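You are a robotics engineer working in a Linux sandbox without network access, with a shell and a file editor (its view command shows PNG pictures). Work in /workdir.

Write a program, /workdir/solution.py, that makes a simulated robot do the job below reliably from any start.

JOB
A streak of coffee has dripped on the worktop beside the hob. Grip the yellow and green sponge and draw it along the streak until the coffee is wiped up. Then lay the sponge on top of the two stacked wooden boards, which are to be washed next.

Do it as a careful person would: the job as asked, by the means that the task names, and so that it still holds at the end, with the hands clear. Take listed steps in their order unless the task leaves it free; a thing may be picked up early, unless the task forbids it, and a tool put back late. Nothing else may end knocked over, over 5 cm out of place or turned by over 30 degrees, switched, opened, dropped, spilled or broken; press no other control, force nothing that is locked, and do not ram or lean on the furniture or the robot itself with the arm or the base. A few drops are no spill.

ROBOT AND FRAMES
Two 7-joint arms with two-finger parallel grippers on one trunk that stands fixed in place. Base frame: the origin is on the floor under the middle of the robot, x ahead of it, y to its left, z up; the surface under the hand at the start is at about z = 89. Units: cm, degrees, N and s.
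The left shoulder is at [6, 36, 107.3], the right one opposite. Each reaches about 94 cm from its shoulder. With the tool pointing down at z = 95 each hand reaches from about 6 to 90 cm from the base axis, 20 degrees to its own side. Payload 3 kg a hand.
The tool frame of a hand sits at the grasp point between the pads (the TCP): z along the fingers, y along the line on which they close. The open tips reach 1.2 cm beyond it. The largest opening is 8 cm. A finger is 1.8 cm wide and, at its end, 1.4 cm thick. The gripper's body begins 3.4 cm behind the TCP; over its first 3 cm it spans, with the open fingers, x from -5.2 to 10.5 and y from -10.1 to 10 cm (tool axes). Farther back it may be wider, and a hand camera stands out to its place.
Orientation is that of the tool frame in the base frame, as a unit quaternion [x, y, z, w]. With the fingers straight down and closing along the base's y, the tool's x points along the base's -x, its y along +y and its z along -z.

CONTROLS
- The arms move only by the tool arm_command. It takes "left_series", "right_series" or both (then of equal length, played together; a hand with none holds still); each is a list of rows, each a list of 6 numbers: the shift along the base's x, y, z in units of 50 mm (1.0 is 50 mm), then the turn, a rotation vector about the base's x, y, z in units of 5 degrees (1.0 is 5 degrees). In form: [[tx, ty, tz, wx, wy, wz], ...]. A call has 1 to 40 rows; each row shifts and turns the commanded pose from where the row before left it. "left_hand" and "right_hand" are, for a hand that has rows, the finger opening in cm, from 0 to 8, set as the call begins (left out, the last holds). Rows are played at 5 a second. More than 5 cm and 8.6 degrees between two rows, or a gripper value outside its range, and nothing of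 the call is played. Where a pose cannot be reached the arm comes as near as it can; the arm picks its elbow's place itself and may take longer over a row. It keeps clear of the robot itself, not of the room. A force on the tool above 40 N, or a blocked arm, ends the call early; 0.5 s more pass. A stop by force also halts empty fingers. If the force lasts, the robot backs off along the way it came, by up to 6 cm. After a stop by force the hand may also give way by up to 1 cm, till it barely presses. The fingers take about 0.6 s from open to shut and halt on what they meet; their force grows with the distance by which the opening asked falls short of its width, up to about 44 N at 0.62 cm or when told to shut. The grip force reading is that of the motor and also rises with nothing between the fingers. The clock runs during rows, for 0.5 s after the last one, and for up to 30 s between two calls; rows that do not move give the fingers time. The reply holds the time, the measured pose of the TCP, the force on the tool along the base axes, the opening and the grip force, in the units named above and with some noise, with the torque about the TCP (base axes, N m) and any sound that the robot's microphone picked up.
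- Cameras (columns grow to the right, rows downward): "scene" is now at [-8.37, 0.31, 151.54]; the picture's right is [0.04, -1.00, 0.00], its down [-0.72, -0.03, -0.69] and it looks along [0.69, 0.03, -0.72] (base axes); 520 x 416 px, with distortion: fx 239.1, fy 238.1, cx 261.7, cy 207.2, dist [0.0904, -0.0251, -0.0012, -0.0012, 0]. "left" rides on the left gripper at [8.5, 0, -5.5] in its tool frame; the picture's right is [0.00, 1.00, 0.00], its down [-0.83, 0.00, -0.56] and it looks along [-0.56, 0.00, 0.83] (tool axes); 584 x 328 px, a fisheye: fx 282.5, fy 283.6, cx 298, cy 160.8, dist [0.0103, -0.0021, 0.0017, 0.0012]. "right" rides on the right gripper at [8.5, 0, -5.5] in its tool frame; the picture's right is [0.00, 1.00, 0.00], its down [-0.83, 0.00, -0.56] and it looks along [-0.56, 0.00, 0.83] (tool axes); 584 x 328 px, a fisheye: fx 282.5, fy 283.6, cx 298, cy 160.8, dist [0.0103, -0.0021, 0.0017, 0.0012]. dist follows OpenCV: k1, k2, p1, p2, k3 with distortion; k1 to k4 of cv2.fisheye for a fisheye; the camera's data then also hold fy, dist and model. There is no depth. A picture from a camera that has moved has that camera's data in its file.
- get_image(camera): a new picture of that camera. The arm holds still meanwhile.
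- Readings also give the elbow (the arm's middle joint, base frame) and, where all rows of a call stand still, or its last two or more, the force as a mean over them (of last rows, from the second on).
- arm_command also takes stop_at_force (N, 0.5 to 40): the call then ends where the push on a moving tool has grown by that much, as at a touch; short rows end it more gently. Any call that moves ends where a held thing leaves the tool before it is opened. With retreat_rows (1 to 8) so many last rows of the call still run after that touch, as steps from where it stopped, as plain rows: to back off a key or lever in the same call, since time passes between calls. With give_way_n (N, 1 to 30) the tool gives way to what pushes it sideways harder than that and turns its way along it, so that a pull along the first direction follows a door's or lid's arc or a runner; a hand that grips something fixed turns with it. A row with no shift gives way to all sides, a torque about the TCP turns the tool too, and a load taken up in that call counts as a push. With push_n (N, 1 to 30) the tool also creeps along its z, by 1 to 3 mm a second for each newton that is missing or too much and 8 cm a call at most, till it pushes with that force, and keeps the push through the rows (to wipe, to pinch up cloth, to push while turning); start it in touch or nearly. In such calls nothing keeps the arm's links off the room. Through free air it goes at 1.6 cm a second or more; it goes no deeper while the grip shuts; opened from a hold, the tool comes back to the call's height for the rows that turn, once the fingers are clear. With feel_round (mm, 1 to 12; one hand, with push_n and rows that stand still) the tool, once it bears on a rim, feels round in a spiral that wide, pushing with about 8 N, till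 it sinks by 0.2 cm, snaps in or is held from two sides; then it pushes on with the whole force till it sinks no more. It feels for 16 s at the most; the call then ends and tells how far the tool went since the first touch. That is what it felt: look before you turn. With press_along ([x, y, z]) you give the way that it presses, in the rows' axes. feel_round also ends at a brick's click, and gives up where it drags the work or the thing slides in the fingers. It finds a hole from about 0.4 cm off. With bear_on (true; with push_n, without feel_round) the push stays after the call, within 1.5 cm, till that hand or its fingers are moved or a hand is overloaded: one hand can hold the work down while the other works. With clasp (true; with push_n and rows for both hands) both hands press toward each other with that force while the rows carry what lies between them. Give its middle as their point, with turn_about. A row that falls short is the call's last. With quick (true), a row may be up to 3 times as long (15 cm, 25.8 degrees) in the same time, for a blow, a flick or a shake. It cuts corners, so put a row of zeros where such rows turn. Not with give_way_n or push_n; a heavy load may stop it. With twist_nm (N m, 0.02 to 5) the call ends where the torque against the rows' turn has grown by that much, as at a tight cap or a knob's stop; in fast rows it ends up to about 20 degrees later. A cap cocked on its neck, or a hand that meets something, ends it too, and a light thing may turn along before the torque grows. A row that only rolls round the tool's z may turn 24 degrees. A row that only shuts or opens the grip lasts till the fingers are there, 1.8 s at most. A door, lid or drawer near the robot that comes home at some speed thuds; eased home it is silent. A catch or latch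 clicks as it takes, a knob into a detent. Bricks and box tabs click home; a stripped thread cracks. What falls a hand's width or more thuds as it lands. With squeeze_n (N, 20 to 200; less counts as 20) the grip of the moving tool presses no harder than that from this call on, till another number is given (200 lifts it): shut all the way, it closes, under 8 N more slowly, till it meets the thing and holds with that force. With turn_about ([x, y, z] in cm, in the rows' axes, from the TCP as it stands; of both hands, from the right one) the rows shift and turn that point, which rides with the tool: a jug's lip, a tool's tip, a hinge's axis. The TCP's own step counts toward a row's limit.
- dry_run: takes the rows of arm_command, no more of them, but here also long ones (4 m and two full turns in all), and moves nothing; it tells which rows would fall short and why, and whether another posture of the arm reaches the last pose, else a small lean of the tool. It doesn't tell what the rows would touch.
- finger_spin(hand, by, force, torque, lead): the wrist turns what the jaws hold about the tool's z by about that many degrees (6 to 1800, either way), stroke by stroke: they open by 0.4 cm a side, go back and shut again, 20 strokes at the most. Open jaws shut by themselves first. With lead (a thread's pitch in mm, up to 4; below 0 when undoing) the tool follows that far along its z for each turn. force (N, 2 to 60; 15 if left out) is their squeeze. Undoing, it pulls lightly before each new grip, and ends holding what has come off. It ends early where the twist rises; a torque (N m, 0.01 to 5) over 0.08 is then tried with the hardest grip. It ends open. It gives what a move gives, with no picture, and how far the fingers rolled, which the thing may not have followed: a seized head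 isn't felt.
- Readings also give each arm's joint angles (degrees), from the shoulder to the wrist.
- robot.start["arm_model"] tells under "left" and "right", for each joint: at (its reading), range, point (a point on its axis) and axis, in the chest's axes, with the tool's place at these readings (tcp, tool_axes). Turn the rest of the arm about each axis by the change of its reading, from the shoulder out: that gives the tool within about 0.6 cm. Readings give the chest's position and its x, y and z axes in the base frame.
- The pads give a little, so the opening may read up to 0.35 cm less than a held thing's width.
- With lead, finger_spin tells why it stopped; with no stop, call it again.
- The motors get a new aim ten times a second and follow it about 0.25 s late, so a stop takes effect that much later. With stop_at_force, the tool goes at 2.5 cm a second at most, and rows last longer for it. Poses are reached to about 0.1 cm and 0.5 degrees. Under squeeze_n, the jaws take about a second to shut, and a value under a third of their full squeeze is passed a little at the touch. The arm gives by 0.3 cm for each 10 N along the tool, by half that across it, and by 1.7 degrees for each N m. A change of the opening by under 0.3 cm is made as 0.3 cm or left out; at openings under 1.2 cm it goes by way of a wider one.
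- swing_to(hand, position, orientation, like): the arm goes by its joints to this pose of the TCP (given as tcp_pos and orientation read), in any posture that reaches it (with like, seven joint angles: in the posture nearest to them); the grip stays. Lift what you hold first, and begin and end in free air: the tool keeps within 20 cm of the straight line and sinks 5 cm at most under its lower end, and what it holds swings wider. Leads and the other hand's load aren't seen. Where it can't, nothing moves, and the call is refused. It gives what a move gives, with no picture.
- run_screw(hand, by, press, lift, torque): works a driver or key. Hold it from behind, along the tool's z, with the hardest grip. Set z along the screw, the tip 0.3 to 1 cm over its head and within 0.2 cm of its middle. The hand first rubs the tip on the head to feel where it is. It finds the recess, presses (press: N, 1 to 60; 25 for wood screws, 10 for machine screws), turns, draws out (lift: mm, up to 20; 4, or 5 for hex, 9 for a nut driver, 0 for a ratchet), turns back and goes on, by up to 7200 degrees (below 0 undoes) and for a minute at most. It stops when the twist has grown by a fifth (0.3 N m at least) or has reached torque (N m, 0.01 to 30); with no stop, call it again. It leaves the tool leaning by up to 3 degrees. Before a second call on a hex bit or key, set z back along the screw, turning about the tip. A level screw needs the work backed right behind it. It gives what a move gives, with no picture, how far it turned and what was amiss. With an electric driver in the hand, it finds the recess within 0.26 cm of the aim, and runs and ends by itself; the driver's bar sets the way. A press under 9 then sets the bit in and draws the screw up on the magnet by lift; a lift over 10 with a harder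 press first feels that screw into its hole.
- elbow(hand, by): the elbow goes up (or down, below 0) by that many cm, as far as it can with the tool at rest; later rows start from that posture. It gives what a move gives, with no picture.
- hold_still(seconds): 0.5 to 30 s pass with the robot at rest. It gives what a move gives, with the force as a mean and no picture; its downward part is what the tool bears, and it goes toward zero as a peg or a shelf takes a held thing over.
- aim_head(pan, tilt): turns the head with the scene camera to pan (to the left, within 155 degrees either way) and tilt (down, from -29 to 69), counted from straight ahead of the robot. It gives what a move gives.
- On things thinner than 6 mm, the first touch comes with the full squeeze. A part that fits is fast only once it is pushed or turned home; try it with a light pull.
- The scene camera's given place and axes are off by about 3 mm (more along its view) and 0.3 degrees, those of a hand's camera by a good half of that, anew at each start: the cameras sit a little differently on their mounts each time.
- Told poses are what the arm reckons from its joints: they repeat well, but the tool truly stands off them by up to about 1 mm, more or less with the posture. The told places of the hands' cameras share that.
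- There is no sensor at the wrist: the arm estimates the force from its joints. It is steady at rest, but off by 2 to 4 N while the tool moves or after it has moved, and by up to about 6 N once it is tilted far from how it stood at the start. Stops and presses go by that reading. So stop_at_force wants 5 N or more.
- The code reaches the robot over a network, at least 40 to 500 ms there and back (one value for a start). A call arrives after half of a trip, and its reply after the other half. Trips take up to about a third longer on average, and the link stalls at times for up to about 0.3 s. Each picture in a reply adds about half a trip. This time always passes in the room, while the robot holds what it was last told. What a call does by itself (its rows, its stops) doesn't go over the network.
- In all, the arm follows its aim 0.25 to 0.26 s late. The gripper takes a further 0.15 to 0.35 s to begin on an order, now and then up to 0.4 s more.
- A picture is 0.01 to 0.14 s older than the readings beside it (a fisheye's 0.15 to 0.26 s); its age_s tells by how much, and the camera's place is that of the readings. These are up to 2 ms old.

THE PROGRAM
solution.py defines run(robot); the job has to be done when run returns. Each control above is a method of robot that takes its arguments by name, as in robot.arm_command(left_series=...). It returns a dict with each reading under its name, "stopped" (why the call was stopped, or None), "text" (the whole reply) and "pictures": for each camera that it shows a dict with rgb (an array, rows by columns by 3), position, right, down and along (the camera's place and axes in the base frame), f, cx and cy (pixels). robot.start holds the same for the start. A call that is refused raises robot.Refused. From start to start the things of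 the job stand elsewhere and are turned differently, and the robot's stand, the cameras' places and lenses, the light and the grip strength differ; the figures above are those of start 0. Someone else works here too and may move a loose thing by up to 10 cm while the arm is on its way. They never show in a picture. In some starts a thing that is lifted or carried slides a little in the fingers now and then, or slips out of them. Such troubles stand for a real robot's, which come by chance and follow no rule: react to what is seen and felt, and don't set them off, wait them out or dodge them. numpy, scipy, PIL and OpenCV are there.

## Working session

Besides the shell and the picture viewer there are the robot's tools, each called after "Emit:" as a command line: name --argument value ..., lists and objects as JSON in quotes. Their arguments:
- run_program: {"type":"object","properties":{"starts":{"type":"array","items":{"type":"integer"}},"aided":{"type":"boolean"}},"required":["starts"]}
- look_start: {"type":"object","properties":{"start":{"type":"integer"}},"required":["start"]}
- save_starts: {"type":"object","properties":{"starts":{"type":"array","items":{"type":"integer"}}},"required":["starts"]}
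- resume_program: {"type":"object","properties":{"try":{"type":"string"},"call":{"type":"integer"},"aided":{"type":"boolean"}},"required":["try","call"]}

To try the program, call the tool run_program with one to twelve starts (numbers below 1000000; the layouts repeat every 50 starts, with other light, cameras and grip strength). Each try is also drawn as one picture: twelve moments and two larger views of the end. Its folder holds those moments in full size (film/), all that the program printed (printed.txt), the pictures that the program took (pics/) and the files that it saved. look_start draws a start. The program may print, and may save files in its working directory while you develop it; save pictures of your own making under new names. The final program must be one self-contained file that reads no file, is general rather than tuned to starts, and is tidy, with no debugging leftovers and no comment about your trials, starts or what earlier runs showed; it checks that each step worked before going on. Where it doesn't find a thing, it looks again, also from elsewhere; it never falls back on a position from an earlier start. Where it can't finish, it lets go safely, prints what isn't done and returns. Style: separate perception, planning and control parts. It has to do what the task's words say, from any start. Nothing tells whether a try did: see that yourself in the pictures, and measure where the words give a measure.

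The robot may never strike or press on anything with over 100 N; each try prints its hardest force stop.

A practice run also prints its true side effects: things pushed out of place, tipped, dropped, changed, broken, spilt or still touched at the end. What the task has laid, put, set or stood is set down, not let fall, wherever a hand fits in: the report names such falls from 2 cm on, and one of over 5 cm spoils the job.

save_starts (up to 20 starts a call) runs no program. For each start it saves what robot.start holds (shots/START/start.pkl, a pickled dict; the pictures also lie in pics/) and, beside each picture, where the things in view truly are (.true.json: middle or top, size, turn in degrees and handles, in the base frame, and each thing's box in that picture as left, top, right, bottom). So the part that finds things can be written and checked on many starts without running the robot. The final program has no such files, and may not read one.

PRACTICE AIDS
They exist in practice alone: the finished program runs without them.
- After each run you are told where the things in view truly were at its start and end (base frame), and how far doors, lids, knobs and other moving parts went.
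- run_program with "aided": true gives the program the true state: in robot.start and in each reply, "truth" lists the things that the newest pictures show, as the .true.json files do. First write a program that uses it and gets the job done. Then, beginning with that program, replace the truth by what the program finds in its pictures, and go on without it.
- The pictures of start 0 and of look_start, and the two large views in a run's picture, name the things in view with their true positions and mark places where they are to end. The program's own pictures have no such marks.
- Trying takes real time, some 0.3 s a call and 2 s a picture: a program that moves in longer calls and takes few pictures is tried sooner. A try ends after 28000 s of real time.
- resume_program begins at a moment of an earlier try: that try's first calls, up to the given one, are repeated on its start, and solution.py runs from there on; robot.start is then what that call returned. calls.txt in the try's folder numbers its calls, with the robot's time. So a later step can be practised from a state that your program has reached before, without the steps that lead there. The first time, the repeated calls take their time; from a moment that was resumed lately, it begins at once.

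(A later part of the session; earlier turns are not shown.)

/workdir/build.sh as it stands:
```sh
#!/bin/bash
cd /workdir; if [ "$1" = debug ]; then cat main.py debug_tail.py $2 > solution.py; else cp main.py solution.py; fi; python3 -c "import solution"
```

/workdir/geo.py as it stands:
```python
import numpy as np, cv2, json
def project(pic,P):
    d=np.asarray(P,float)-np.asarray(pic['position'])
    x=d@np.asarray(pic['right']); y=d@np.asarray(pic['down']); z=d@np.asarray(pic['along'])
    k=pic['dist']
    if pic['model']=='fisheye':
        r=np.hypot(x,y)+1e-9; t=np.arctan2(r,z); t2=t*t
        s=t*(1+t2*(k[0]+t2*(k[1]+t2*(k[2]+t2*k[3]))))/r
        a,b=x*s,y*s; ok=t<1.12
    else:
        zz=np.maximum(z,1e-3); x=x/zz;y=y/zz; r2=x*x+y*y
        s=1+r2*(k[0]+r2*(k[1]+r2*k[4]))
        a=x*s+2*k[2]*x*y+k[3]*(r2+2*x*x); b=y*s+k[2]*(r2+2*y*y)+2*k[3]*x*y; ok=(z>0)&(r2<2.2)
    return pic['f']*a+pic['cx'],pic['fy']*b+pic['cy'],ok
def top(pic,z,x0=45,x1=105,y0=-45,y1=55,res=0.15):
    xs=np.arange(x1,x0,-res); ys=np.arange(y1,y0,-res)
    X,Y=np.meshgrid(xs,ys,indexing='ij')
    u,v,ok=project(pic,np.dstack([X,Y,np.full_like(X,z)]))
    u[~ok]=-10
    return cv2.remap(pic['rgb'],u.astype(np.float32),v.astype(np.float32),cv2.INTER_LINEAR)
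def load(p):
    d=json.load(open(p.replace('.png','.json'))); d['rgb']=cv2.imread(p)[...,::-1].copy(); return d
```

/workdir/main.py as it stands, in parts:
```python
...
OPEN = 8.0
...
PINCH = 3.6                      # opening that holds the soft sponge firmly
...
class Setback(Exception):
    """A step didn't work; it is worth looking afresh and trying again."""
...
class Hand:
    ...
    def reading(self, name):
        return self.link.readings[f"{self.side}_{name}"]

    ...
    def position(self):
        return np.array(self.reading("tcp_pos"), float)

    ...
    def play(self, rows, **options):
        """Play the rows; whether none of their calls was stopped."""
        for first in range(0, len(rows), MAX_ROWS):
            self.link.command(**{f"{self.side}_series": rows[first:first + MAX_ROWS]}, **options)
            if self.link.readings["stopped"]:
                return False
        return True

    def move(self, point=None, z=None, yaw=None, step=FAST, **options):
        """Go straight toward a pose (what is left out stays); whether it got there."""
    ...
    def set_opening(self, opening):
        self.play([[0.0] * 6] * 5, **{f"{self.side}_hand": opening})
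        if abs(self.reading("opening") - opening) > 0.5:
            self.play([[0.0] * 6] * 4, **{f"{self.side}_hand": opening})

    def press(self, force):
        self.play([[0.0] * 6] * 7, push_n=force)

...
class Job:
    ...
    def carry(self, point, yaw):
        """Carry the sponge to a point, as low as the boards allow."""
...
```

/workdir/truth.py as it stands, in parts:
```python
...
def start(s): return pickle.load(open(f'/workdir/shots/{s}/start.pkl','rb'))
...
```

```bash
cd /workdir && sed -n 380,800p main.py; cat debug_tail.py; cat pad.py; cat summ.py
```

```text
        positions[index, 0] = min(positions[index, 0], limit)
    return positions[1:], yaws[1:]


# =================================================================== control

FAST, CARRY, STROKE, CREEP = 3.0, 1.8, 1.0, 0.4      # cm a row
PINCH = 3.6                      # opening that holds the soft sponge firmly
HOLDING_FORCE = 2.5
TOUCH_FORCE = 6.0
WIPE_FORCE = 7.0
SLIDE_FORCE = 4.0
MAX_ROWS = 40


class Setback(Exception):
    """A step didn't work; it is worth looking afresh and trying again."""


class Link:
    """The robot, with its latest readings."""

    def __init__(self, robot):
        self.robot = robot
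        self.readings = robot.start
        self.tones = {}

    def command(self, **arguments):
        self.readings = self.robot.arm_command(**arguments)

    def picture(self, camera):
        picture = dict(self.robot.get_image(camera=camera)["pictures"][camera])
        if camera not in self.tones:
            self.tones[camera] = worktop_tone(picture)
        picture["worktop_tone"] = self.tones[camera]
        return picture

    def face(self, point):
        """Turn the head toward a point on the worktop."""
        ray = np.append(point, WORKTOP_Z) - self.robot.start["pictures"]["scene"]["position"]
        self.robot.aim_head(pan=float(np.degrees(np.arctan2(ray[1], ray[0]))),
                            tilt=float(np.degrees(np.arctan2(-ray[2], np.hypot(*ray[:2])))))


class Hand:
    """One arm, always with its fingers pointing down."""

    def __init__(self, link, side):
        self.link = link
        self.side = side
        self.back_line = np.inf

    def reading(self, name):
        return self.link.readings[f"{self.side}_{name}"]

    @property
    def position(self):
        return np.array(self.reading("tcp_pos"), float)

    @property
    def yaw(self):
        ahead = Rotation.from_quat(self.reading("orientation")).apply([-1.0, 0.0, 0.0])
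        return float(np.degrees(np.arctan2(ahead[1], ahead[0])))

    def is_open(self):
        return self.reading("opening") > OPEN - 0.5

    def holds(self):
        return not self.is_open() and self.reading("grasp_force") > HOLDING_FORCE

    def picture(self):
        return self.link.picture(self.side)

    def play(self, rows, **options):
        """Play the rows; whether none of their calls was stopped."""
        for first in range(0, len(rows), MAX_ROWS):
            self.link.command(**{f"{self.side}_series": rows[first:first + MAX_ROWS]}, **options)
            if self.link.readings["stopped"]:
                return False
        return True

    def move(self, point=None, z=None, yaw=None, step=FAST, **options):
        """Go straight toward a pose (what is left out stays); whether it got there."""
        position = self.position
        goal = np.append(position[:2] if point is None else point, position[2] if z is None else z)
        positions, yaws = plan_path(position, self.yaw, goal, self.yaw if yaw is None else yaw,
                                    step, self.back_line)
        orientation = Rotation.from_quat(self.reading("orientation"))
        rows = []
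        for next_position, next_yaw in zip(positions, yaws):
            turned = Rotation.from_euler("z", next_yaw, degrees=True) * TOOL_DOWN
            turn = (turned * orientation.inv()).as_rotvec(degrees=True)
            parts = int(np.linalg.norm(turn) // 8.0) + 1
            rows += [(np.append(next_position - position, turn) / 5.0 / parts).tolist()] * parts
            position, orientation = next_position, turned
        return (self.play(rows, **options) and np.linalg.norm(self.position - position) < 1.0
                and abs(self.yaw - yaws[-1]) < 4.0)

    def go(self, point=None, z=None, yaw=None, step=FAST):
        """Move through free air, and insist on arriving."""
        held = self.holds()
        goal = self.position[:2] if point is None else point
        for _ in range(2):
            arrived = self.move(goal, z, yaw, step)
            if held and not self.holds():
                raise Setback("the sponge slipped out of the fingers")
            if arrived:
                return
        raise Setback(f"the {self.side} hand could not get where it was sent")

    def travel(self, point, z, yaw):
        """Move the empty hand, high enough to pass over all that lies on the worktop."""
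        passing_z = BOARDS_Z + SPONGE_HEIGHT + FINGERTIP + 2.0
        if self.position[2] < passing_z - 0.5:
            self.go(z=passing_z, step=CARRY)
        self.go(point, z, yaw)

    def lower(self, z):
        """Go down to a height or to a touch; how far short of the height it ended."""
        point = self.position[:2]
        for _ in range(2):
            self.move(point, z, step=CREEP, stop_at_force=TOUCH_FORCE)
            if self.position[2] - z < 0.8:
                break
        return self.position[2] - z

    def set_opening(self, opening):
        self.play([[0.0] * 6] * 5, **{f"{self.side}_hand": opening})
        if abs(self.reading("opening") - opening) > 0.5:
            self.play([[0.0] * 6] * 4, **{f"{self.side}_hand": opening})

    def press(self, force):
        self.play([[0.0] * 6] * 7, push_n=force)

    def rub(self, point, force):
        """Move along the surface while pressing on it; whether it got there."""
        self.move(point, step=STROKE, push_n=force)
        return np.linalg.norm(self.position[:2] - point) < 1.5


# ======================================================================= job

SURVEY_POSES = [{"left": (60.0, 34.0, 115.0), "right": (60.0, -22.0, 115.0)},
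                {"left": (54.0, 24.0, 121.0), "right": (54.0, -32.0, 121.0)},
                {"left": (62.0, 42.0, 112.0), "right": (62.0, -10.0, 112.0)}]
PARKING = {"left": (56.0, 40.0, 115.0), "right": (54.0, -44.0, 115.0)}
LOOK_HEIGHT = 12.0               # TCP over a surface, for a close look
SQUARE_OVERHANG = SPONGE_SIZE[0] / 2 + 0.3           # the pinch lengthens it a little
CARRY_GAP = 1.7                  # a carried sponge's underside over what it passes
STROKES_PER_LANE = 5             # odd, so that the last one leads toward the boards
WIPING_ROUNDS = 4
ATTEMPTS = 12


class Job:
    def __init__(self, robot):
        self.link = Link(robot)
        self.left, self.right = Hand(self.link, "left"), Hand(self.link, "right")
        self.hands = {"left": self.left, "right": self.right}
        self.scene = None
        self.sponge = None       # where it was last seen lying, if that still holds
        self.coffee = None       # the cells still to be wiped
        self.wiped = False
        self.laid = False

    # ---- looking

    def wide_views(self):
        """Ever more pictures of the whole worktop, from one place after another."""
        for poses in SURVEY_POSES:
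            outward_first = sorted(self.hands.values(), key=lambda hand: (
                abs(hand.position[1]) - abs(poses[hand.side][1])))
            for hand in outward_first:
                hand.travel(poses[hand.side][:2], poses[hand.side][2], 0.0)
            yield [self.link.picture(camera) for camera in ("left", "right")]

    def survey(self):
        """Find the worktop, the boards, the appliances and the streak."""
        pictures = []
        for latest in self.wide_views():
            pictures += latest
            inland = find_worktop(pictures)
            boards = None if inland is None else find_boards(latest, inland)
            if boards is None:
                continue
            back_line = find_back_line(pictures, inland, boards)
            streak = find_streak(pictures, inland, back_line)
            if streak is None:
                continue
            self.scene = Scene(inland, back_line, boards, streak)
            self.left.back_line = self.right.back_line = back_line
            self.coffee = streak
            self.sponge = find_sponge(latest, boards)
            self.link.face(GRID[streak].mean(axis=0))
            self.link.picture("scene")
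            return
        raise Setback("the boards and the streak were not found")

    def search_sponge(self):
        for pictures in self.wide_views():
            self.update_boards(pictures)
            self.sponge = find_sponge(pictures, self.scene.boards)
            if self.sponge is not None:
                return
        raise Setback("the sponge was not found")

    def update_boards(self, pictures):
        """Look again where the boards are; whether they were seen well enough."""
        boards = find_boards(pictures, self.scene.inland)
        if boards is not None:
            self.scene.boards = boards
        return boards is not None

    def see_sponge(self, hand):
        self.sponge = find_sponge([hand.picture()], self.scene.boards)
        if self.sponge is None:
            raise Setback("the sponge is no longer where it was")
        return self.sponge

    # ---- handling the sponge

    def park(self, hand):
        x, y, z = PARKING[hand.side]
        if np.linalg.norm(hand.position - (x, y, z)) > 1.0:
            hand.travel((x, y), z, 0.0)

    def hover_over_sponge(self):
        """Bring the proper hand over the sponge till a close look confirms the aim."""
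        for _ in range(6):
            aim = self.sponge
            hand = self.hands[hand_for(aim)]
            self.park(self.right if hand is self.left else self.left)
            yaw = grip_yaw(hand.side, aim, hand.yaw)
            hand.travel(within_reach(hand.side, aim.centre), aim.level + LOOK_HEIGHT, yaw)
            if self.see_sponge(hand).matches(aim, 1.0, 8.0):
                return hand
        raise Setback("the sponge's place could not be made sure of")

    def slide_into_the_open(self, hand, yaw):
        """Draw the sponge away from what is in the hand's way, fingertips on its top."""
        sponge, self.sponge = self.sponge, None
        spot = nearest_roomy_spot(self.scene, sponge, yaw)
        if spot is None:
            raise Setback("there is no room to grip the sponge")
        top_z = sponge.level + SPONGE_HEIGHT + FINGERTIP
        hand.go(sponge.centre, yaw=0.0)
        hand.set_opening(1.5)
        hand.go(z=top_z + 2.5, step=CARRY)
        hand.lower(top_z - 0.2)
        hand.press(SLIDE_FORCE)
        hand.rub(hand.position[:2] + spot - sponge.centre, SLIDE_FORCE)
        hand.go(z=sponge.level + LOOK_HEIGHT, step=CARRY)
        hand.set_opening(OPEN)
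        self.see_sponge(hand)

    def check_hold(self, hand):
        """Make sure that the sponge still sits squarely in the fingers."""
        if not hand.holds():
            raise Setback("the sponge is not in the fingers")
        overhang = sponge_overhang(hand.picture(), hand.position, hand.yaw)
        if abs(overhang - SQUARE_OVERHANG) > 1.0:
            raise Setback("the sponge has shifted in the fingers")

    def pick_up(self, hand, yaw):
        sponge = self.sponge
        hand.go(sponge.centre, sponge.level + SPONGE_HEIGHT + FINGERTIP + 2.5, yaw, CARRY)
        if not self.see_sponge(hand).matches(sponge, 0.7, 8.0):
            raise Setback("the sponge has been moved")
        self.sponge = None
        if hand.lower(sponge.level + GRIP_HEIGHT) > 0.5:
            raise Setback("a finger met something on the way down")
        hand.set_opening(PINCH)
        if not hand.holds():
            raise Setback("the fingers closed on nothing")
        hand.go(z=sponge.level + GRIP_HEIGHT + CARRY_GAP, step=STROKE)
        self.check_hold(hand)

    def put_down(self, hand):
        """Lower the held sponge till it rests, let go and rise clear of it."""
        level = self.scene.level_under(hand.position[:2])
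        if hand.holds():
            hand.lower(level + GRIP_HEIGHT - 0.3)
        hand.set_opening(OPEN)
        hand.go(z=level + LOOK_HEIGHT, step=CARRY)

    def fetch_sponge(self):
        """End with the sponge in the left hand."""
        for _ in range(6):
            if self.sponge is None:
                self.search_sponge()
            hand = self.hover_over_sponge()
            yaw = grip_yaw(hand.side, self.sponge, hand.yaw)
            if grip_room(self.scene, self.sponge.centre, yaw, self.sponge.level) < 0:
                self.slide_into_the_open(hand, yaw)
                continue
            self.pick_up(hand, yaw)
            if hand is self.left:
                return
            hand.go(relay_spot(self.scene), yaw=0.0, step=CARRY)
            self.put_down(hand)
            self.see_sponge(hand)
        raise Setback("the sponge could not be brought to the left hand")

    def carry(self, point, yaw):
        """Carry the sponge to a point, as low as the boards allow."""
        hand = self.left
        way = np.linspace(hand.position[:2], point, 30)
        over_boards = self.scene.boards.gap(way).min() < SPONGE_SIZE[1] / 2 + 1.0
        z = (BOARDS_Z if over_boards else WORKTOP_Z) + GRIP_HEIGHT + CARRY_GAP
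        if hand.position[2] < z - 0.5:
            hand.go(z=z + 0.2, step=STROKE)
        self.check_hold(hand)
        hand.go(point, max(z, hand.position[2] - 0.2), yaw, CARRY)

    def carry_over_boards(self):
        boards = self.scene.boards
        self.carry(within_reach("left", boards.centre), grip_yaw("left", boards, self.left.yaw))

    # ---- the steps of the job

    def wipe_lane(self, start, end, yaw):
        hand = self.left
        self.carry(start, yaw)
        hand.lower(WORKTOP_Z + GRIP_HEIGHT)
        hand.press(WIPE_FORCE)
        for stroke in range(STROKES_PER_LANE):
            if not hand.holds():
                raise Setback("the sponge slipped out of the fingers")
            if hand.position[2] < WORKTOP_Z + FINGERTIP + 0.15:
                raise Setback("the sponge has slid up between the fingers")
            if not hand.rub(start if stroke % 2 else end, WIPE_FORCE):
                raise Setback("a stroke was cut short")

    def inspect_worktop(self):
        """Look with the right hand's camera for coffee that is left, and at the boards."""
        x, y = GRID[self.scene.streak].mean(axis=0)
        y = min(y - 10.0, self.left.position[1] - 36.0)
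        for back, aside, height in ((2.0, 0.0, 18.0), (6.0, 6.0, 24.0)):
            point = within_reach("right", (x - back, y - aside), REACH - 2.0)
            self.right.travel(point, WORKTOP_Z + height, 0.0)
            picture = self.right.picture()
            residue = find_residue(picture, self.scene.streak, self.scene.bare())
            if residue is not None:
                break
        self.update_boards([picture, self.left.picture(), self.link.picture("scene")])
        self.park(self.right)
        if residue is None:
            raise Setback("the wiped place could not be seen")
        self.note_residue(residue)

    def note_residue(self, residue):
        self.coffee = residue
        self.wiped = not residue.any()

    def wipe_up(self):
        for _ in range(WIPING_ROUNDS):
            yaw, lanes = plan_strokes(self.scene, self.coffee)
            for start, end in lanes:
                self.wipe_lane(start, end, yaw)
            self.carry_over_boards()
            self.inspect_worktop()
            if self.wiped:
                return

    def lay_on_boards(self):
        hand = self.left
        self.carry_over_boards()
        self.put_down(hand)
        hand.go(hand.position[:2] - (5.0, 4.0), WORKTOP_Z + 24.0, 0.0)
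        picture = hand.picture()
        self.update_boards([picture])
        self.sponge = find_sponge([picture], self.scene.boards)
        if self.sponge is None or self.scene.boards.gap(self.sponge.corners()).max() > -0.5:
            raise Setback("the sponge does not lie wholly on the boards")
        self.laid = True

    def let_go(self):
        """Set down whatever is held, open the hands and raise them."""
        for hand in self.hands.values():
            if not hand.is_open():
                self.put_down(hand)
                self.sponge = find_sponge([hand.picture()], self.scene.boards)

    def attempt(self):
        self.let_go()
        if self.scene is None:
            self.survey()
        self.fetch_sponge()
        if not self.wiped:
            self.wipe_up()
        self.lay_on_boards()

    def withdraw(self):
        self.let_go()
        self.park(self.right)
        self.park(self.left)


def run(robot):
    job = Job(robot)
    for _ in range(ATTEMPTS):
        try:
            job.attempt()
            break
        except (Setback, robot.Refused) as trouble:
            print(f"Setback: {trouble}.")
    try:
        job.withdraw()
    except (Setback, robot.Refused) as trouble:
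        print(f"The hands are not withdrawn: {trouble}.")
    if not job.wiped:
        print("Not done: the coffee is not wiped up.")
    if not job.laid:
        print("Not done: the sponge is not laid on the boards.")
    if job.wiped and job.laid:
        print("Done: the coffee is wiped up and the sponge lies on the boards.")


# ---------------- development logging
np.set_printoptions(precision=2, suppress=True)
_cmd = Link.command
def _command(self, **a):
    _cmd(self, **a)
    r = self.readings
    for h in ("left", "right"):
        if h + "_series" in a:
            o = {k: v for k, v in a.items() if not k.endswith("series")}
            extra = [f"{k}: {v}" for k, v in r.items() if "reach" in k or "sound" in k or "heard" in k]
            print(f"  {r['time_s']:6.1f} {h:5s} n={len(a[h + '_series'])} {o} p={r[h + '_tcp_pos']} yaw={Hand(self, h).yaw:.0f} F={r[h + '_ft_force']} op={r[h + '_opening']} g={r[h + '_grasp_force']}", r["stopped"] or "", extra or "")
Link.command = _command
def _wrap(name, fmt):
    f = globals()[name]
    def g(*a, **k):
        out = f(*a, **k)
        print(f"  > {name}:", fmt(out, a))
        return out
    globals()[name] = g
def _res(out, a):
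    if out is None: return None
    c = Colours(a[0], plane(WORKTOP_Z)); ring = a[2] & ~grown(a[1], 1.0) & grown(a[1], 4.5) & c.worktop
    return f"cells {out.sum()} film {np.nanmean(c.tint[a[1]]) - c.tint[ring].mean():.4f}"
_wrap("find_sponge", lambda o, a: o and f"{o.centre} {o.yaw:.1f} {o.level}")
_wrap("find_boards", lambda o, a: o and f"{o.centre} {o.yaw:.1f}")
_wrap("find_back_line", lambda o, a: o)
_wrap("find_streak", lambda o, a: None if o is None else (GRID[o].mean(0), np.ptp(GRID[o], axis=0)))
_wrap("find_residue", _res)
_wrap("sponge_overhang", lambda o, a: round(o, 2))
print_end = run
def run(robot):
    print_end(robot)
    robot.get_image(camera="left")
print_end2 = run
def run(robot):
    print_end2(robot)
    print("\n" * 2600, end="")
import sys,glob,re,cv2,numpy as np
from geo import *; from mont import mont
ims=[];L=[]
for d in sorted(sum([glob.glob(f'runs/{a}_start*') for a in sys.argv[1:]],[])):
    t=open(d+'/printed.txt').read()
    oh=re.findall(r'overhang: ([\d.]+)',t); film=re.findall(r'find_residue: (.*)',t); sp=re.findall(r'find_sponge: (.*)',t)
    zs=[float(x) for x in re.findall(r"push_n': 7.0\} p=\[[^,]*, [^,]*, ([\d.]+)",t)]
    g=[float(x) for x in re.findall(r"op=[34]\.\d+ g=([\d.]+)",t)]
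    print(d[5:],'| back',[x[:4] for x in re.findall(r'back_line: (.*)',t)],'oh',','.join(oh),film,'zmin',min(zs,default=0),'g',min(g,default=0),max(g,default=0),'| sp',sp[:2],'|',[l for l in t.splitlines() if l and not l.startswith(' ')], 'REACH' if 'reach' in t else '')
    f=sorted(glob.glob(d+'/pics/*_left.png'))[-1]
    ims.append(top(load(f),89,54,92,-10,50,0.14)[...,::-1]);L.append(d[5:])
mont(ims,4,'/tmp/a.png',L)
```

```bash
cd /workdir && cp main.py main_v1.py && python3 - <<'EOF'
s=open('main.py').read()
old=s[s.index("    def set_opening(self, opening):"):s.index("    def press(self, force):")]
new='''    def set_opening(self, opening):
        """Set the fingers and wait for them; a stop by force would halt them early."""
        for _ in range(3):
            if self.play([[0.0] * 6] * 5, **{f"{self.side}_hand": opening}):
                if abs(self.reading("opening") - opening) < 0.5:
                    return

'''
s=s.replace(old,new)
s=s.replace('''        self.note_residue(residue)

    def note_residue(self, residue):
        self.coffee = residue
        self.wiped = not residue.any()

    def wipe_up(self):
''','''        self.coffee = residue
        self.wiped = not residue.any()

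    def wipe_up(self):
        """Wipe and look by turns, till the worktop is clean or more wiping is of no use."""
''')
open('main.py','w').write(s)
EOF
diff main_v1.py main.py; ./build.sh debug pad.py; cat runs/007_start0/printed.txt | grep -v '^$' | cut -c1-220
```

```text
507,509c507,511
<         self.play([[0.0] * 6] * 5, **{f"{self.side}_hand": opening})
<         if abs(self.reading("opening") - opening) > 0.5:
<             self.play([[0.0] * 6] * 4, **{f"{self.side}_hand": opening})
---
>         """Set the fingers and wait for them; a stop by force would halt them early."""
>         for _ in range(3):
>             if self.play([[0.0] * 6] * 5, **{f"{self.side}_hand": opening}):
>                 if abs(self.reading("opening") - opening) < 0.5:
>                     return
728,730d729
<         self.note_residue(residue)
< 
<     def note_residue(self, residue):
734a734
>         """Wipe and look by turns, till the worktop is clean or more wiping is of no use."""
     1.7 left  n=5 {} p=[59.98, 33.96, 114.99] yaw=-0 F=[-0.7, -1.0, -0.6] op=7.99 g=0.1  
     2.9 right n=2 {} p=[60.09, -22.01, 114.93] yaw=-0 F=[1.0, -2.2, 0.3] op=7.99 g=0.1  
  > find_boards: [73.43 32.5 ] 0.5
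  > find_back_line: 82.20000000000054
  > find_streak: (array([68.16,  7.47]), array([4.8, 9.4]))
  > find_sponge: [ 64.95 -16.28] -3.8 89.0
     7.8 left  n=3 {} p=[55.98, 40.02, 115.02] yaw=-0 F=[0.3, -2.1, -1.1] op=7.99 g=0.2  
     9.8 right n=6 {} p=[64.93, -16.28, 100.99] yaw=-4 F=[1.2, 0.0, 1.7] op=7.99 g=0.1  
  > find_sponge: [ 64.92 -16.2 ] -3.0 89.0
    11.9 right n=3 {} p=[64.89, -16.21, 95.88] yaw=-3 F=[0.8, -1.1, -0.3] op=7.99 g=0.0  
  > find_sponge: [ 64.93 -16.18] -3.0 89.0
    15.8 right n=12 {'stop_at_force': 6.0} p=[64.92, -16.2, 91.35] yaw=-3 F=[0.8, -1.4, 0.3] op=7.99 g=0.0  
    17.6 right n=5 {'right_hand': 3.6} p=[64.86, -16.21, 91.41] yaw=-3 F=[2.0, -0.9, 2.0] op=4.16 g=6.1 stopped in row 2 (right hand): the held thing left the tool; the commanded pose is now the measured one 
    18.2 right n=4 {'right_hand': 3.6} p=[64.85, -16.19, 91.46] yaw=-3 F=[1.9, -0.9, 2.3] op=3.38 g=9.3 stopped in row 1 (right hand): the held thing left the tool; the commanded pose is now the measured one 
    19.4 right n=2 {} p=[64.84, -16.19, 93.0] yaw=-3 F=[0.9, -1.6, 0.3] op=3.16 g=14.5 stopped in row 2 (right hand): the held thing left the tool; the commanded pose is now the measured one 
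    20.4 right n=1 {} p=[64.84, -16.2, 92.98] yaw=-3 F=[0.9, -1.5, 0.3] op=3.67 g=8.4  
  > sponge_overhang: 5.0
    23.0 right n=7 {} p=[63.6, -5.44, 92.94] yaw=0 F=[1.2, -1.5, -0.5] op=3.67 g=7.7  
    24.8 right n=5 {'stop_at_force': 6.0} p=[63.63, -5.39, 91.25] yaw=0 F=[0.9, -2.3, 2.7] op=3.7 g=8.2  
    27.2 right n=5 {'right_hand': 8.0} p=[63.59, -5.44, 91.07] yaw=0 F=[2.0, -1.3, -1.0] op=7.99 g=0.1  
    29.2 right n=6 {} p=[63.55, -5.4, 101.02] yaw=0 F=[0.8, -0.4, 0.4] op=7.99 g=0.0  
  > find_sponge: [63.6  -5.34] -0.1 89.0
    33.6 right n=15 {} p=[53.94, -43.98, 114.93] yaw=-0 F=[1.2, -1.8, -0.1] op=7.99 g=0.0  
    37.8 left  n=17 {} p=[63.69, -5.33, 101.1] yaw=0 F=[1.2, -1.5, 0.3] op=7.99 g=0.1  
  > find_sponge: [63.91 -5.53] 0.0 89.0
    39.9 left  n=3 {} p=[63.85, -5.58, 95.86] yaw=0 F=[-1.3, -0.4, 0.2] op=7.99 g=0.1  
  > find_sponge: [63.98 -5.5 ] -0.3 89.0
    43.7 left  n=12 {'stop_at_force': 6.0} p=[63.82, -5.62, 91.35] yaw=0 F=[-0.4, -0.8, -1.3] op=7.99 g=0.1  
    45.2 left  n=5 {'left_hand': 3.6} p=[63.79, -5.56, 91.38] yaw=0 F=[-0.3, -3.2, 0.7] op=3.86 g=7.9 stopped in row 1 (left hand): the held thing left the tool; the commanded pose is now the measured one 
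    46.4 left  n=2 {} p=[63.77, -5.55, 92.97] yaw=0 F=[0.1, -1.4, -0.9] op=3.65 g=7.9  
  > sponge_overhang: 4.7
  > sponge_overhang: 4.7
    48.9 left  n=4 {} p=[68.19, -1.22, 93.04] yaw=-0 F=[0.6, -0.8, 0.3] op=3.65 g=8.4  
    51.5 left  n=5 {'stop_at_force': 6.0} p=[68.22, -1.22, 91.33] yaw=-0 F=[-0.8, -1.4, 2.3] op=3.75 g=8.1  
    53.6 left  n=7 {'push_n': 7.0} p=[68.26, -1.26, 91.01] yaw=-0 F=[-0.8, -0.8, 6.6] op=3.75 g=8.3  
    58.1 left  n=18 {'push_n': 7.0} p=[68.22, 16.02, 90.88] yaw=-0 F=[1.7, -4.0, 5.0] op=3.75 g=8.9  
    62.5 left  n=18 {'push_n': 7.0} p=[68.3, -0.85, 90.81] yaw=0 F=[-0.4, 2.5, 5.3] op=3.75 g=8.5  
    66.9 left  n=18 {'push_n': 7.0} p=[68.23, 15.82, 90.73] yaw=-0 F=[1.9, -4.4, 6.2] op=3.75 g=8.9  
    71.3 left  n=18 {'push_n': 7.0} p=[68.3, -0.84, 90.68] yaw=0 F=[1.1, 4.1, 7.0] op=3.75 g=8.9  
    75.6 left  n=18 {'push_n': 7.0} p=[68.28, 15.82, 90.67] yaw=-0 F=[-0.2, -4.8, 5.6] op=3.75 g=8.7  
    77.5 left  n=5 {} p=[68.19, 16.09, 95.23] yaw=-0 F=[-0.4, -1.4, -1.3] op=3.75 g=8.2  
  > sponge_overhang: 4.7
    80.7 left  n=10 {} p=[73.4, 32.46, 95.38] yaw=1 F=[1.3, -1.4, -0.6] op=3.75 g=8.0  
    84.6 right n=15 {} p=[66.08, -3.43, 107.02] yaw=0 F=[1.5, -1.6, -0.7] op=7.99 g=0.0  
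  > find_residue: cells 0 film 0.0166
  > find_boards: [73.04 32.97] 2.3
    90.3 right n=15 {} p=[53.93, -43.95, 114.99] yaw=-0 F=[1.4, -1.3, -1.0] op=7.99 g=0.0  
  > sponge_overhang: 4.7
    91.7 left  n=1 {} p=[72.98, 32.94, 95.44] yaw=2 F=[0.5, -0.7, -1.1] op=3.75 g=8.1  
    93.7 left  n=6 {'stop_at_force': 6.0} p=[73.04, 32.97, 93.54] yaw=2 F=[0.1, 0.6, 2.2] op=3.75 g=8.9  
    96.1 left  n=5 {'left_hand': 8.0} p=[73.01, 32.99, 93.43] yaw=2 F=[-0.6, -0.1, -0.3] op=7.99 g=0.0  
    98.1 left  n=6 {} p=[73.04, 32.99, 103.39] yaw=2 F=[1.7, -0.2, -0.9] op=7.99 g=0.1  
    99.7 left  n=4 {} p=[68.04, 28.98, 112.96] yaw=0 F=[1.0, -1.1, -1.5] op=7.99 g=0.1  
  > find_boards: [73.53 32.68] 0.0
  > find_sponge: [73.01 32.64] 2.0 91.4
   102.6 left  n=6 {} p=[55.92, 39.99, 114.93] yaw=-0 F=[0.9, -1.6, -2.1] op=7.99 g=0.1  
Done: the coffee is wiped up and the sponge lies on the boards.
```

```bash
cd /workdir && python3 - <<'EOF'
s=open('main.py').read()
old=s[s.index("    def set_opening(self, opening):"):s.index("    def press(self, force):")]
new='''    def set_opening(self, opening):
        """Set the fingers and wait for them, also where a stop ends the call early."""
        still = [[0.0] * 6] * 5
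        for _ in range(2):
            if not self.play(still, **{f"{self.side}_hand": opening}):
                self.play(still)
            if abs(self.reading("opening") - opening) < 0.5:
                return

'''
s=s.replace(old,new)
open('main.py','w').write(s)
EOF
cat > fault.py <<'EOF'

# ---------------- development only: drop the sponge on purpose to exercise the recovery
_state = {"edge": False}
def _drop(hand):
    hand.set_opening(OPEN)
    hand.move(z=hand.position[2] + 3.0)
    hand.set_opening(PINCH)
    raise Setback("INJECTED drop")
_cob = Job.carry_over_boards
def _carry_over_boards(self):
    if not _state["edge"]:
        _state["edge"] = True
        b = self.scene.boards
        k = int(abs(self.link.robot.start["right_tcp_pos"][0] * 100 + self.link.robot.start["left_tcp_pos"][1] * 100)) % 4
        off = [-0.7, 0.5, 1.3, 2.2][k]
        print("INJECT edge offset", off)
        self.carry((self.left.position[0], b.centre[1] - 8.0 - off), self.left.yaw + 15)
        _drop(self.left)
    _cob(self)
Job.carry_over_boards = _carry_over_boards
EOF
cat fault.py pad.py > fp.py; ./build.sh debug fp.py
```

```text
(no output)
```

Emit:
run_program --starts '[4,5,11,13]'

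```text
start 4: the program ran to its end; ended at 155 s after 84 calls; force stops 0; side effects: none; picture: runs/008_start4/film.png
truly, at the start (base frame, cm): sponge middle [65.7, -27.4, 90.6]; wooden board middle [73.0, 28.0, 90.8], turned 180.0 degrees; coffee filter basket middle [89.6, -17.2, 113.2], turned to 0.0 degrees (shut 0.0, open 105.0); coffee jug middle [89.0, -15.4, 99.8], turned 106.0 degrees; wooden board middle [73.0, 28.0, 89.6], turned 180.0 degrees; ignition button middle [68.2, 50.2, 89.7], slid to -0.0 (shut 0.0, open 0.2); coffee maker tank lid middle [102.5, -14.4, 119.5], turned to -0.0 degrees (shut 0.0, open 100.0); front right burner knob middle [74.5, 50.2, 90.5], turned to 0.0 degrees (shut 0.0, open 170.0); coffee maker middle [94.8, -16.4, 104.5], turned -166.0 degrees; kettle switch middle [85.3, 9.2, 92.8], turned to 0.0 degrees (shut 0.0, open 14.0); front left burner knob middle [81.5, 50.2, 90.5], turned to 0.0 degrees (shut 0.0, open 170.0)
truly, at the end (base frame, cm): sponge middle [72.6, 27.9, 93.0]; wooden board middle [73.0, 28.0, 90.8], turned 180.0 degrees; ignition button middle [68.2, 50.2, 89.7], slid to -0.0 (shut 0.0, open 0.2); front right burner knob middle [74.5, 50.2, 90.5], turned to 0.0 degrees (shut 0.0, open 170.0); wooden board middle [73.0, 28.0, 89.6], turned 180.0 degrees; front left burner knob middle [81.5, 50.2, 90.5], turned to 0.0 degrees (shut 0.0, open 170.0); back right burner knob middle [88.5, 50.2, 90.5], turned to 0.0 degrees (shut 0.0, open 170.0); coffee filter basket middle [89.6, -17.2, 113.2], turned to 0.0 degrees (shut 0.0, open 105.0)
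truly, parts that move: coffee filter basket turns from 0 (shut) to 105 (open) degrees: 0 at the start, 0 to 0 on the way, 0 at the end; ignition button slides from 0 (shut) to 2 (open) mm: -0 at the start, -0 to -0 on the way, -0 at the end; coffee maker tank lid turns from 0 (shut) to 100 (open) degrees: -0 at the start, -0 to -0 on the way, -0 at the end; front right burner knob turns from 0 (shut) to 170 (open) degrees: 0 at the start, 0 to 0 on the way, 0 at the end; kettle switch turns from 0 (shut) to 14 (open) degrees: 0 at the start, 0 to 0 on the way, 0 at the end; front left burner knob turns from 0 (shut) to 170 (open) degrees: 0 at the start, 0 to 0 on the way, 0 at the end; back right burner knob turns from 0 (shut) to 170 (open) degrees: 0 at the start, 0 to 0 on the way, 0 at the end; kettle lid turns from 0 (shut) to 82 (open) degrees: -0 at the start, -0 to -0 on the way, -0 at the end

start 5: the program ran to its end; ended at 137 s after 78 calls; force stops 0; side effects: none; picture: runs/008_start5/film.png
truly, at the start (base frame, cm): sponge middle [64.2, -11.1, 90.6]; wooden board middle [73.0, 33.0, 90.8], turned -180.0 degrees; coffee filter basket middle [89.6, -12.2, 113.2], turned to 0.0 degrees (shut 0.0, open 105.0); wooden board middle [73.0, 33.0, 89.6], turned -180.0 degrees; coffee jug middle [89.0, -10.4, 99.8], turned 106.0 degrees; kettle switch middle [85.3, 14.2, 92.8], turned to 0.0 degrees (shut 0.0, open 14.0)
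truly, at the end (base frame, cm): sponge middle [73.2, 32.7, 93.0]; wooden board middle [73.0, 33.0, 90.8], turned -180.0 degrees; wooden board middle [73.0, 33.0, 89.6], turned -180.0 degrees; ignition button middle [68.2, 55.2, 89.7], slid to -0.0 (shut 0.0, open 0.2); front right burner knob middle [74.5, 55.2, 90.5], turned to 0.0 degrees (shut 0.0, open 170.0); front left burner knob middle [81.5, 55.2, 90.5], turned to 0.0 degrees (shut 0.0, open 170.0); back right burner knob middle [88.5, 55.2, 90.5], turned to 0.0 degrees (shut 0.0, open 170.0); kettle switch middle [85.3, 14.2, 92.8], turned to 0.0 degrees (shut 0.0, open 14.0)
truly, parts that move: coffee filter basket turns from 0 (shut) to 105 (open) degrees: 0 at the start, 0 to 0 on the way, 0 at the end; kettle switch turns from 0 (shut) to 14 (open) degrees: 0 at the start, 0 to 0 on the way, 0 at the end; ignition button slides from 0 (shut) to 2 (open) mm: -0 at the start, -0 to -0 on the way, -0 at the end; front right burner knob turns from 0 (shut) to 170 (open) degrees: 0 at the start, 0 to 0 on the way, 0 at the end; front left burner knob turns from 0 (shut) to 170 (open) degrees: 0 at the start, 0 to 0 on the way, 0 at the end; kettle lid turns from 0 (shut) to 82 (open) degrees: -0 at the start, -0 to -0 on the way, -0 at the end; back right burner knob turns from 0 (shut) to 170 (open) degrees: 0 at the start, 0 to 0 on the way, 0 at the end; coffee maker tank lid turns from 0 (shut) to 100 (open) degrees: -0 at the start, -0 to -0 on the way, -0 at the end

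start 11: the program ran to its end; ended at 166 s after 91 calls; force stops 0; side effects: none; picture: runs/008_start11/film.png
truly, at the start (base frame, cm): sponge middle [61.7, -6.5, 90.6]; wooden board middle [73.0, 33.0, 90.8], turned 180.0 degrees; coffee filter basket middle [89.6, -12.2, 113.2], turned to 0.0 degrees (shut 0.0, open 105.0); coffee jug middle [89.0, -10.4, 99.8], turned 106.0 degrees; wooden board middle [73.0, 33.0, 89.6], turned 180.0 degrees; ignition button middle [68.2, 55.2, 89.7], slid to -0.0 (shut 0.0, open 0.2); coffee maker middle [94.8, -11.4, 104.5], turned -166.0 degrees; front right burner knob middle [74.5, 55.2, 90.5], turned to 0.0 degrees (shut 0.0, open 170.0); coffee maker tank lid middle [102.5, -9.4, 119.5], turned to -0.0 degrees (shut 0.0, open 100.0); kettle switch middle [85.3, 14.2, 92.8], turned to 0.0 degrees (shut 0.0, open 14.0)
truly, at the end (base frame, cm): sponge middle [72.9, 32.6, 93.0]; wooden board middle [73.0, 33.0, 90.8], turned 180.0 degrees; wooden board middle [73.0, 33.0, 89.6], turned 180.0 degrees; ignition button middle [68.2, 55.2, 89.7], slid to -0.0 (shut 0.0, open 0.2); front right burner knob middle [74.5, 55.2, 90.5], turned to 0.0 degrees (shut 0.0, open 170.0); front left burner knob middle [81.5, 55.2, 90.5], turned to 0.0 degrees (shut 0.0, open 170.0); back right burner knob middle [88.5, 55.2, 90.5], turned to 0.0 degrees (shut 0.0, open 170.0); kettle switch middle [85.3, 14.2, 92.8], turned to 0.0 degrees (shut 0.0, open 14.0)
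truly, parts that move: coffee filter basket turns from 0 (shut) to 105 (open) degrees: 0 at the start, 0 to 0 on the way, 0 at the end; ignition button slides from 0 (shut) to 2 (open) mm: -0 at the start, -0 to -0 on the way, -0 at the end; front right burner knob turns from 0 (shut) to 170 (open) degrees: 0 at the start, 0 to 0 on the way, 0 at the end; coffee maker tank lid turns from 0 (shut) to 100 (open) degrees: -0 at the start, -0 to -0 on the way, -0 at the end; kettle switch turns from 0 (shut) to 14 (open) degrees: 0 at the start, 0 to 0 on the way, 0 at the end; front left burner knob turns from 0 (shut) to 170 (open) degrees: 0 at the start, 0 to 0 on the way, 0 at the end; kettle lid turns from 0 (shut) to 82 (open) degrees: -0 at the start, -0 to -0 on the way, -0 at the end; back right burner knob turns from 0 (shut) to 170 (open) degrees: 0 at the start, 0 to 0 on the way, 0 at the end

start 13: the program ran to its end; ended at 183 s after 104 calls; force stops 0; side effects: none; picture: runs/008_start13/film.png
truly, at the start (base frame, cm): sponge middle [65.5, -17.9, 90.6]; wooden board middle [78.0, 33.0, 90.8], turned 180.0 degrees; wooden board middle [78.0, 33.0, 89.6], turned 180.0 degrees; coffee filter basket middle [94.6, -12.2, 113.2], turned to 0.0 degrees (shut 0.0, open 105.0); ignition button middle [73.2, 55.2, 89.7], slid to -0.0 (shut 0.0, open 0.2); coffee jug middle [94.0, -10.4, 99.8], turned 106.0 degrees; front right burner knob middle [79.5, 55.2, 90.5], turned to 0.0 degrees (shut 0.0, open 170.0); kettle lid middle [100.2, 17.5, 112.2], turned to -0.0 degrees (shut 0.0, open 82.0); kettle switch middle [90.3, 14.2, 92.8], turned to 0.0 degrees (shut 0.0, open 14.0)
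truly, at the end (base frame, cm): sponge middle [77.9, 32.8, 93.0]; wooden board middle [78.0, 33.0, 90.8], turned 180.0 degrees; ignition button middle [73.2, 55.2, 89.7], slid to -0.0 (shut 0.0, open 0.2); wooden board middle [78.0, 33.0, 89.6], turned 180.0 degrees; front right burner knob middle [79.5, 55.2, 90.5], turned to 0.0 degrees (shut 0.0, open 170.0); front left burner knob middle [86.5, 55.2, 90.5], turned to 0.0 degrees (shut 0.0, open 170.0)
truly, parts that move: coffee filter basket turns from 0 (shut) to 105 (open) degrees: 0 at the start, 0 to 0 on the way, 0 at the end; ignition button slides from 0 (shut) to 2 (open) mm: -0 at the start, -0 to -0 on the way, -0 at the end; front right burner knob turns from 0 (shut) to 170 (open) degrees: 0 at the start, 0 to 0 on the way, 0 at the end; kettle lid turns from 0 (shut) to 82 (open) degrees: -0 at the start, -0 to -0 on the way, -0 at the end; kettle switch turns from 0 (shut) to 14 (open) degrees: 0 at the start, 0 to 0 on the way, 0 at the end; front left burner knob turns from 0 (shut) to 170 (open) degrees: 0 at the start, 0 to 0 on the way, 0 at the end; coffee maker switch turns from -7 (shut) to 7 (open) degrees: -7 at the start, -7 to -7 on the way, -7 at the end; coffee maker tank lid turns from 0 (shut) to 100 (open) degrees: -0 at the start, -0 to -0 on the way, -0 at the end
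```

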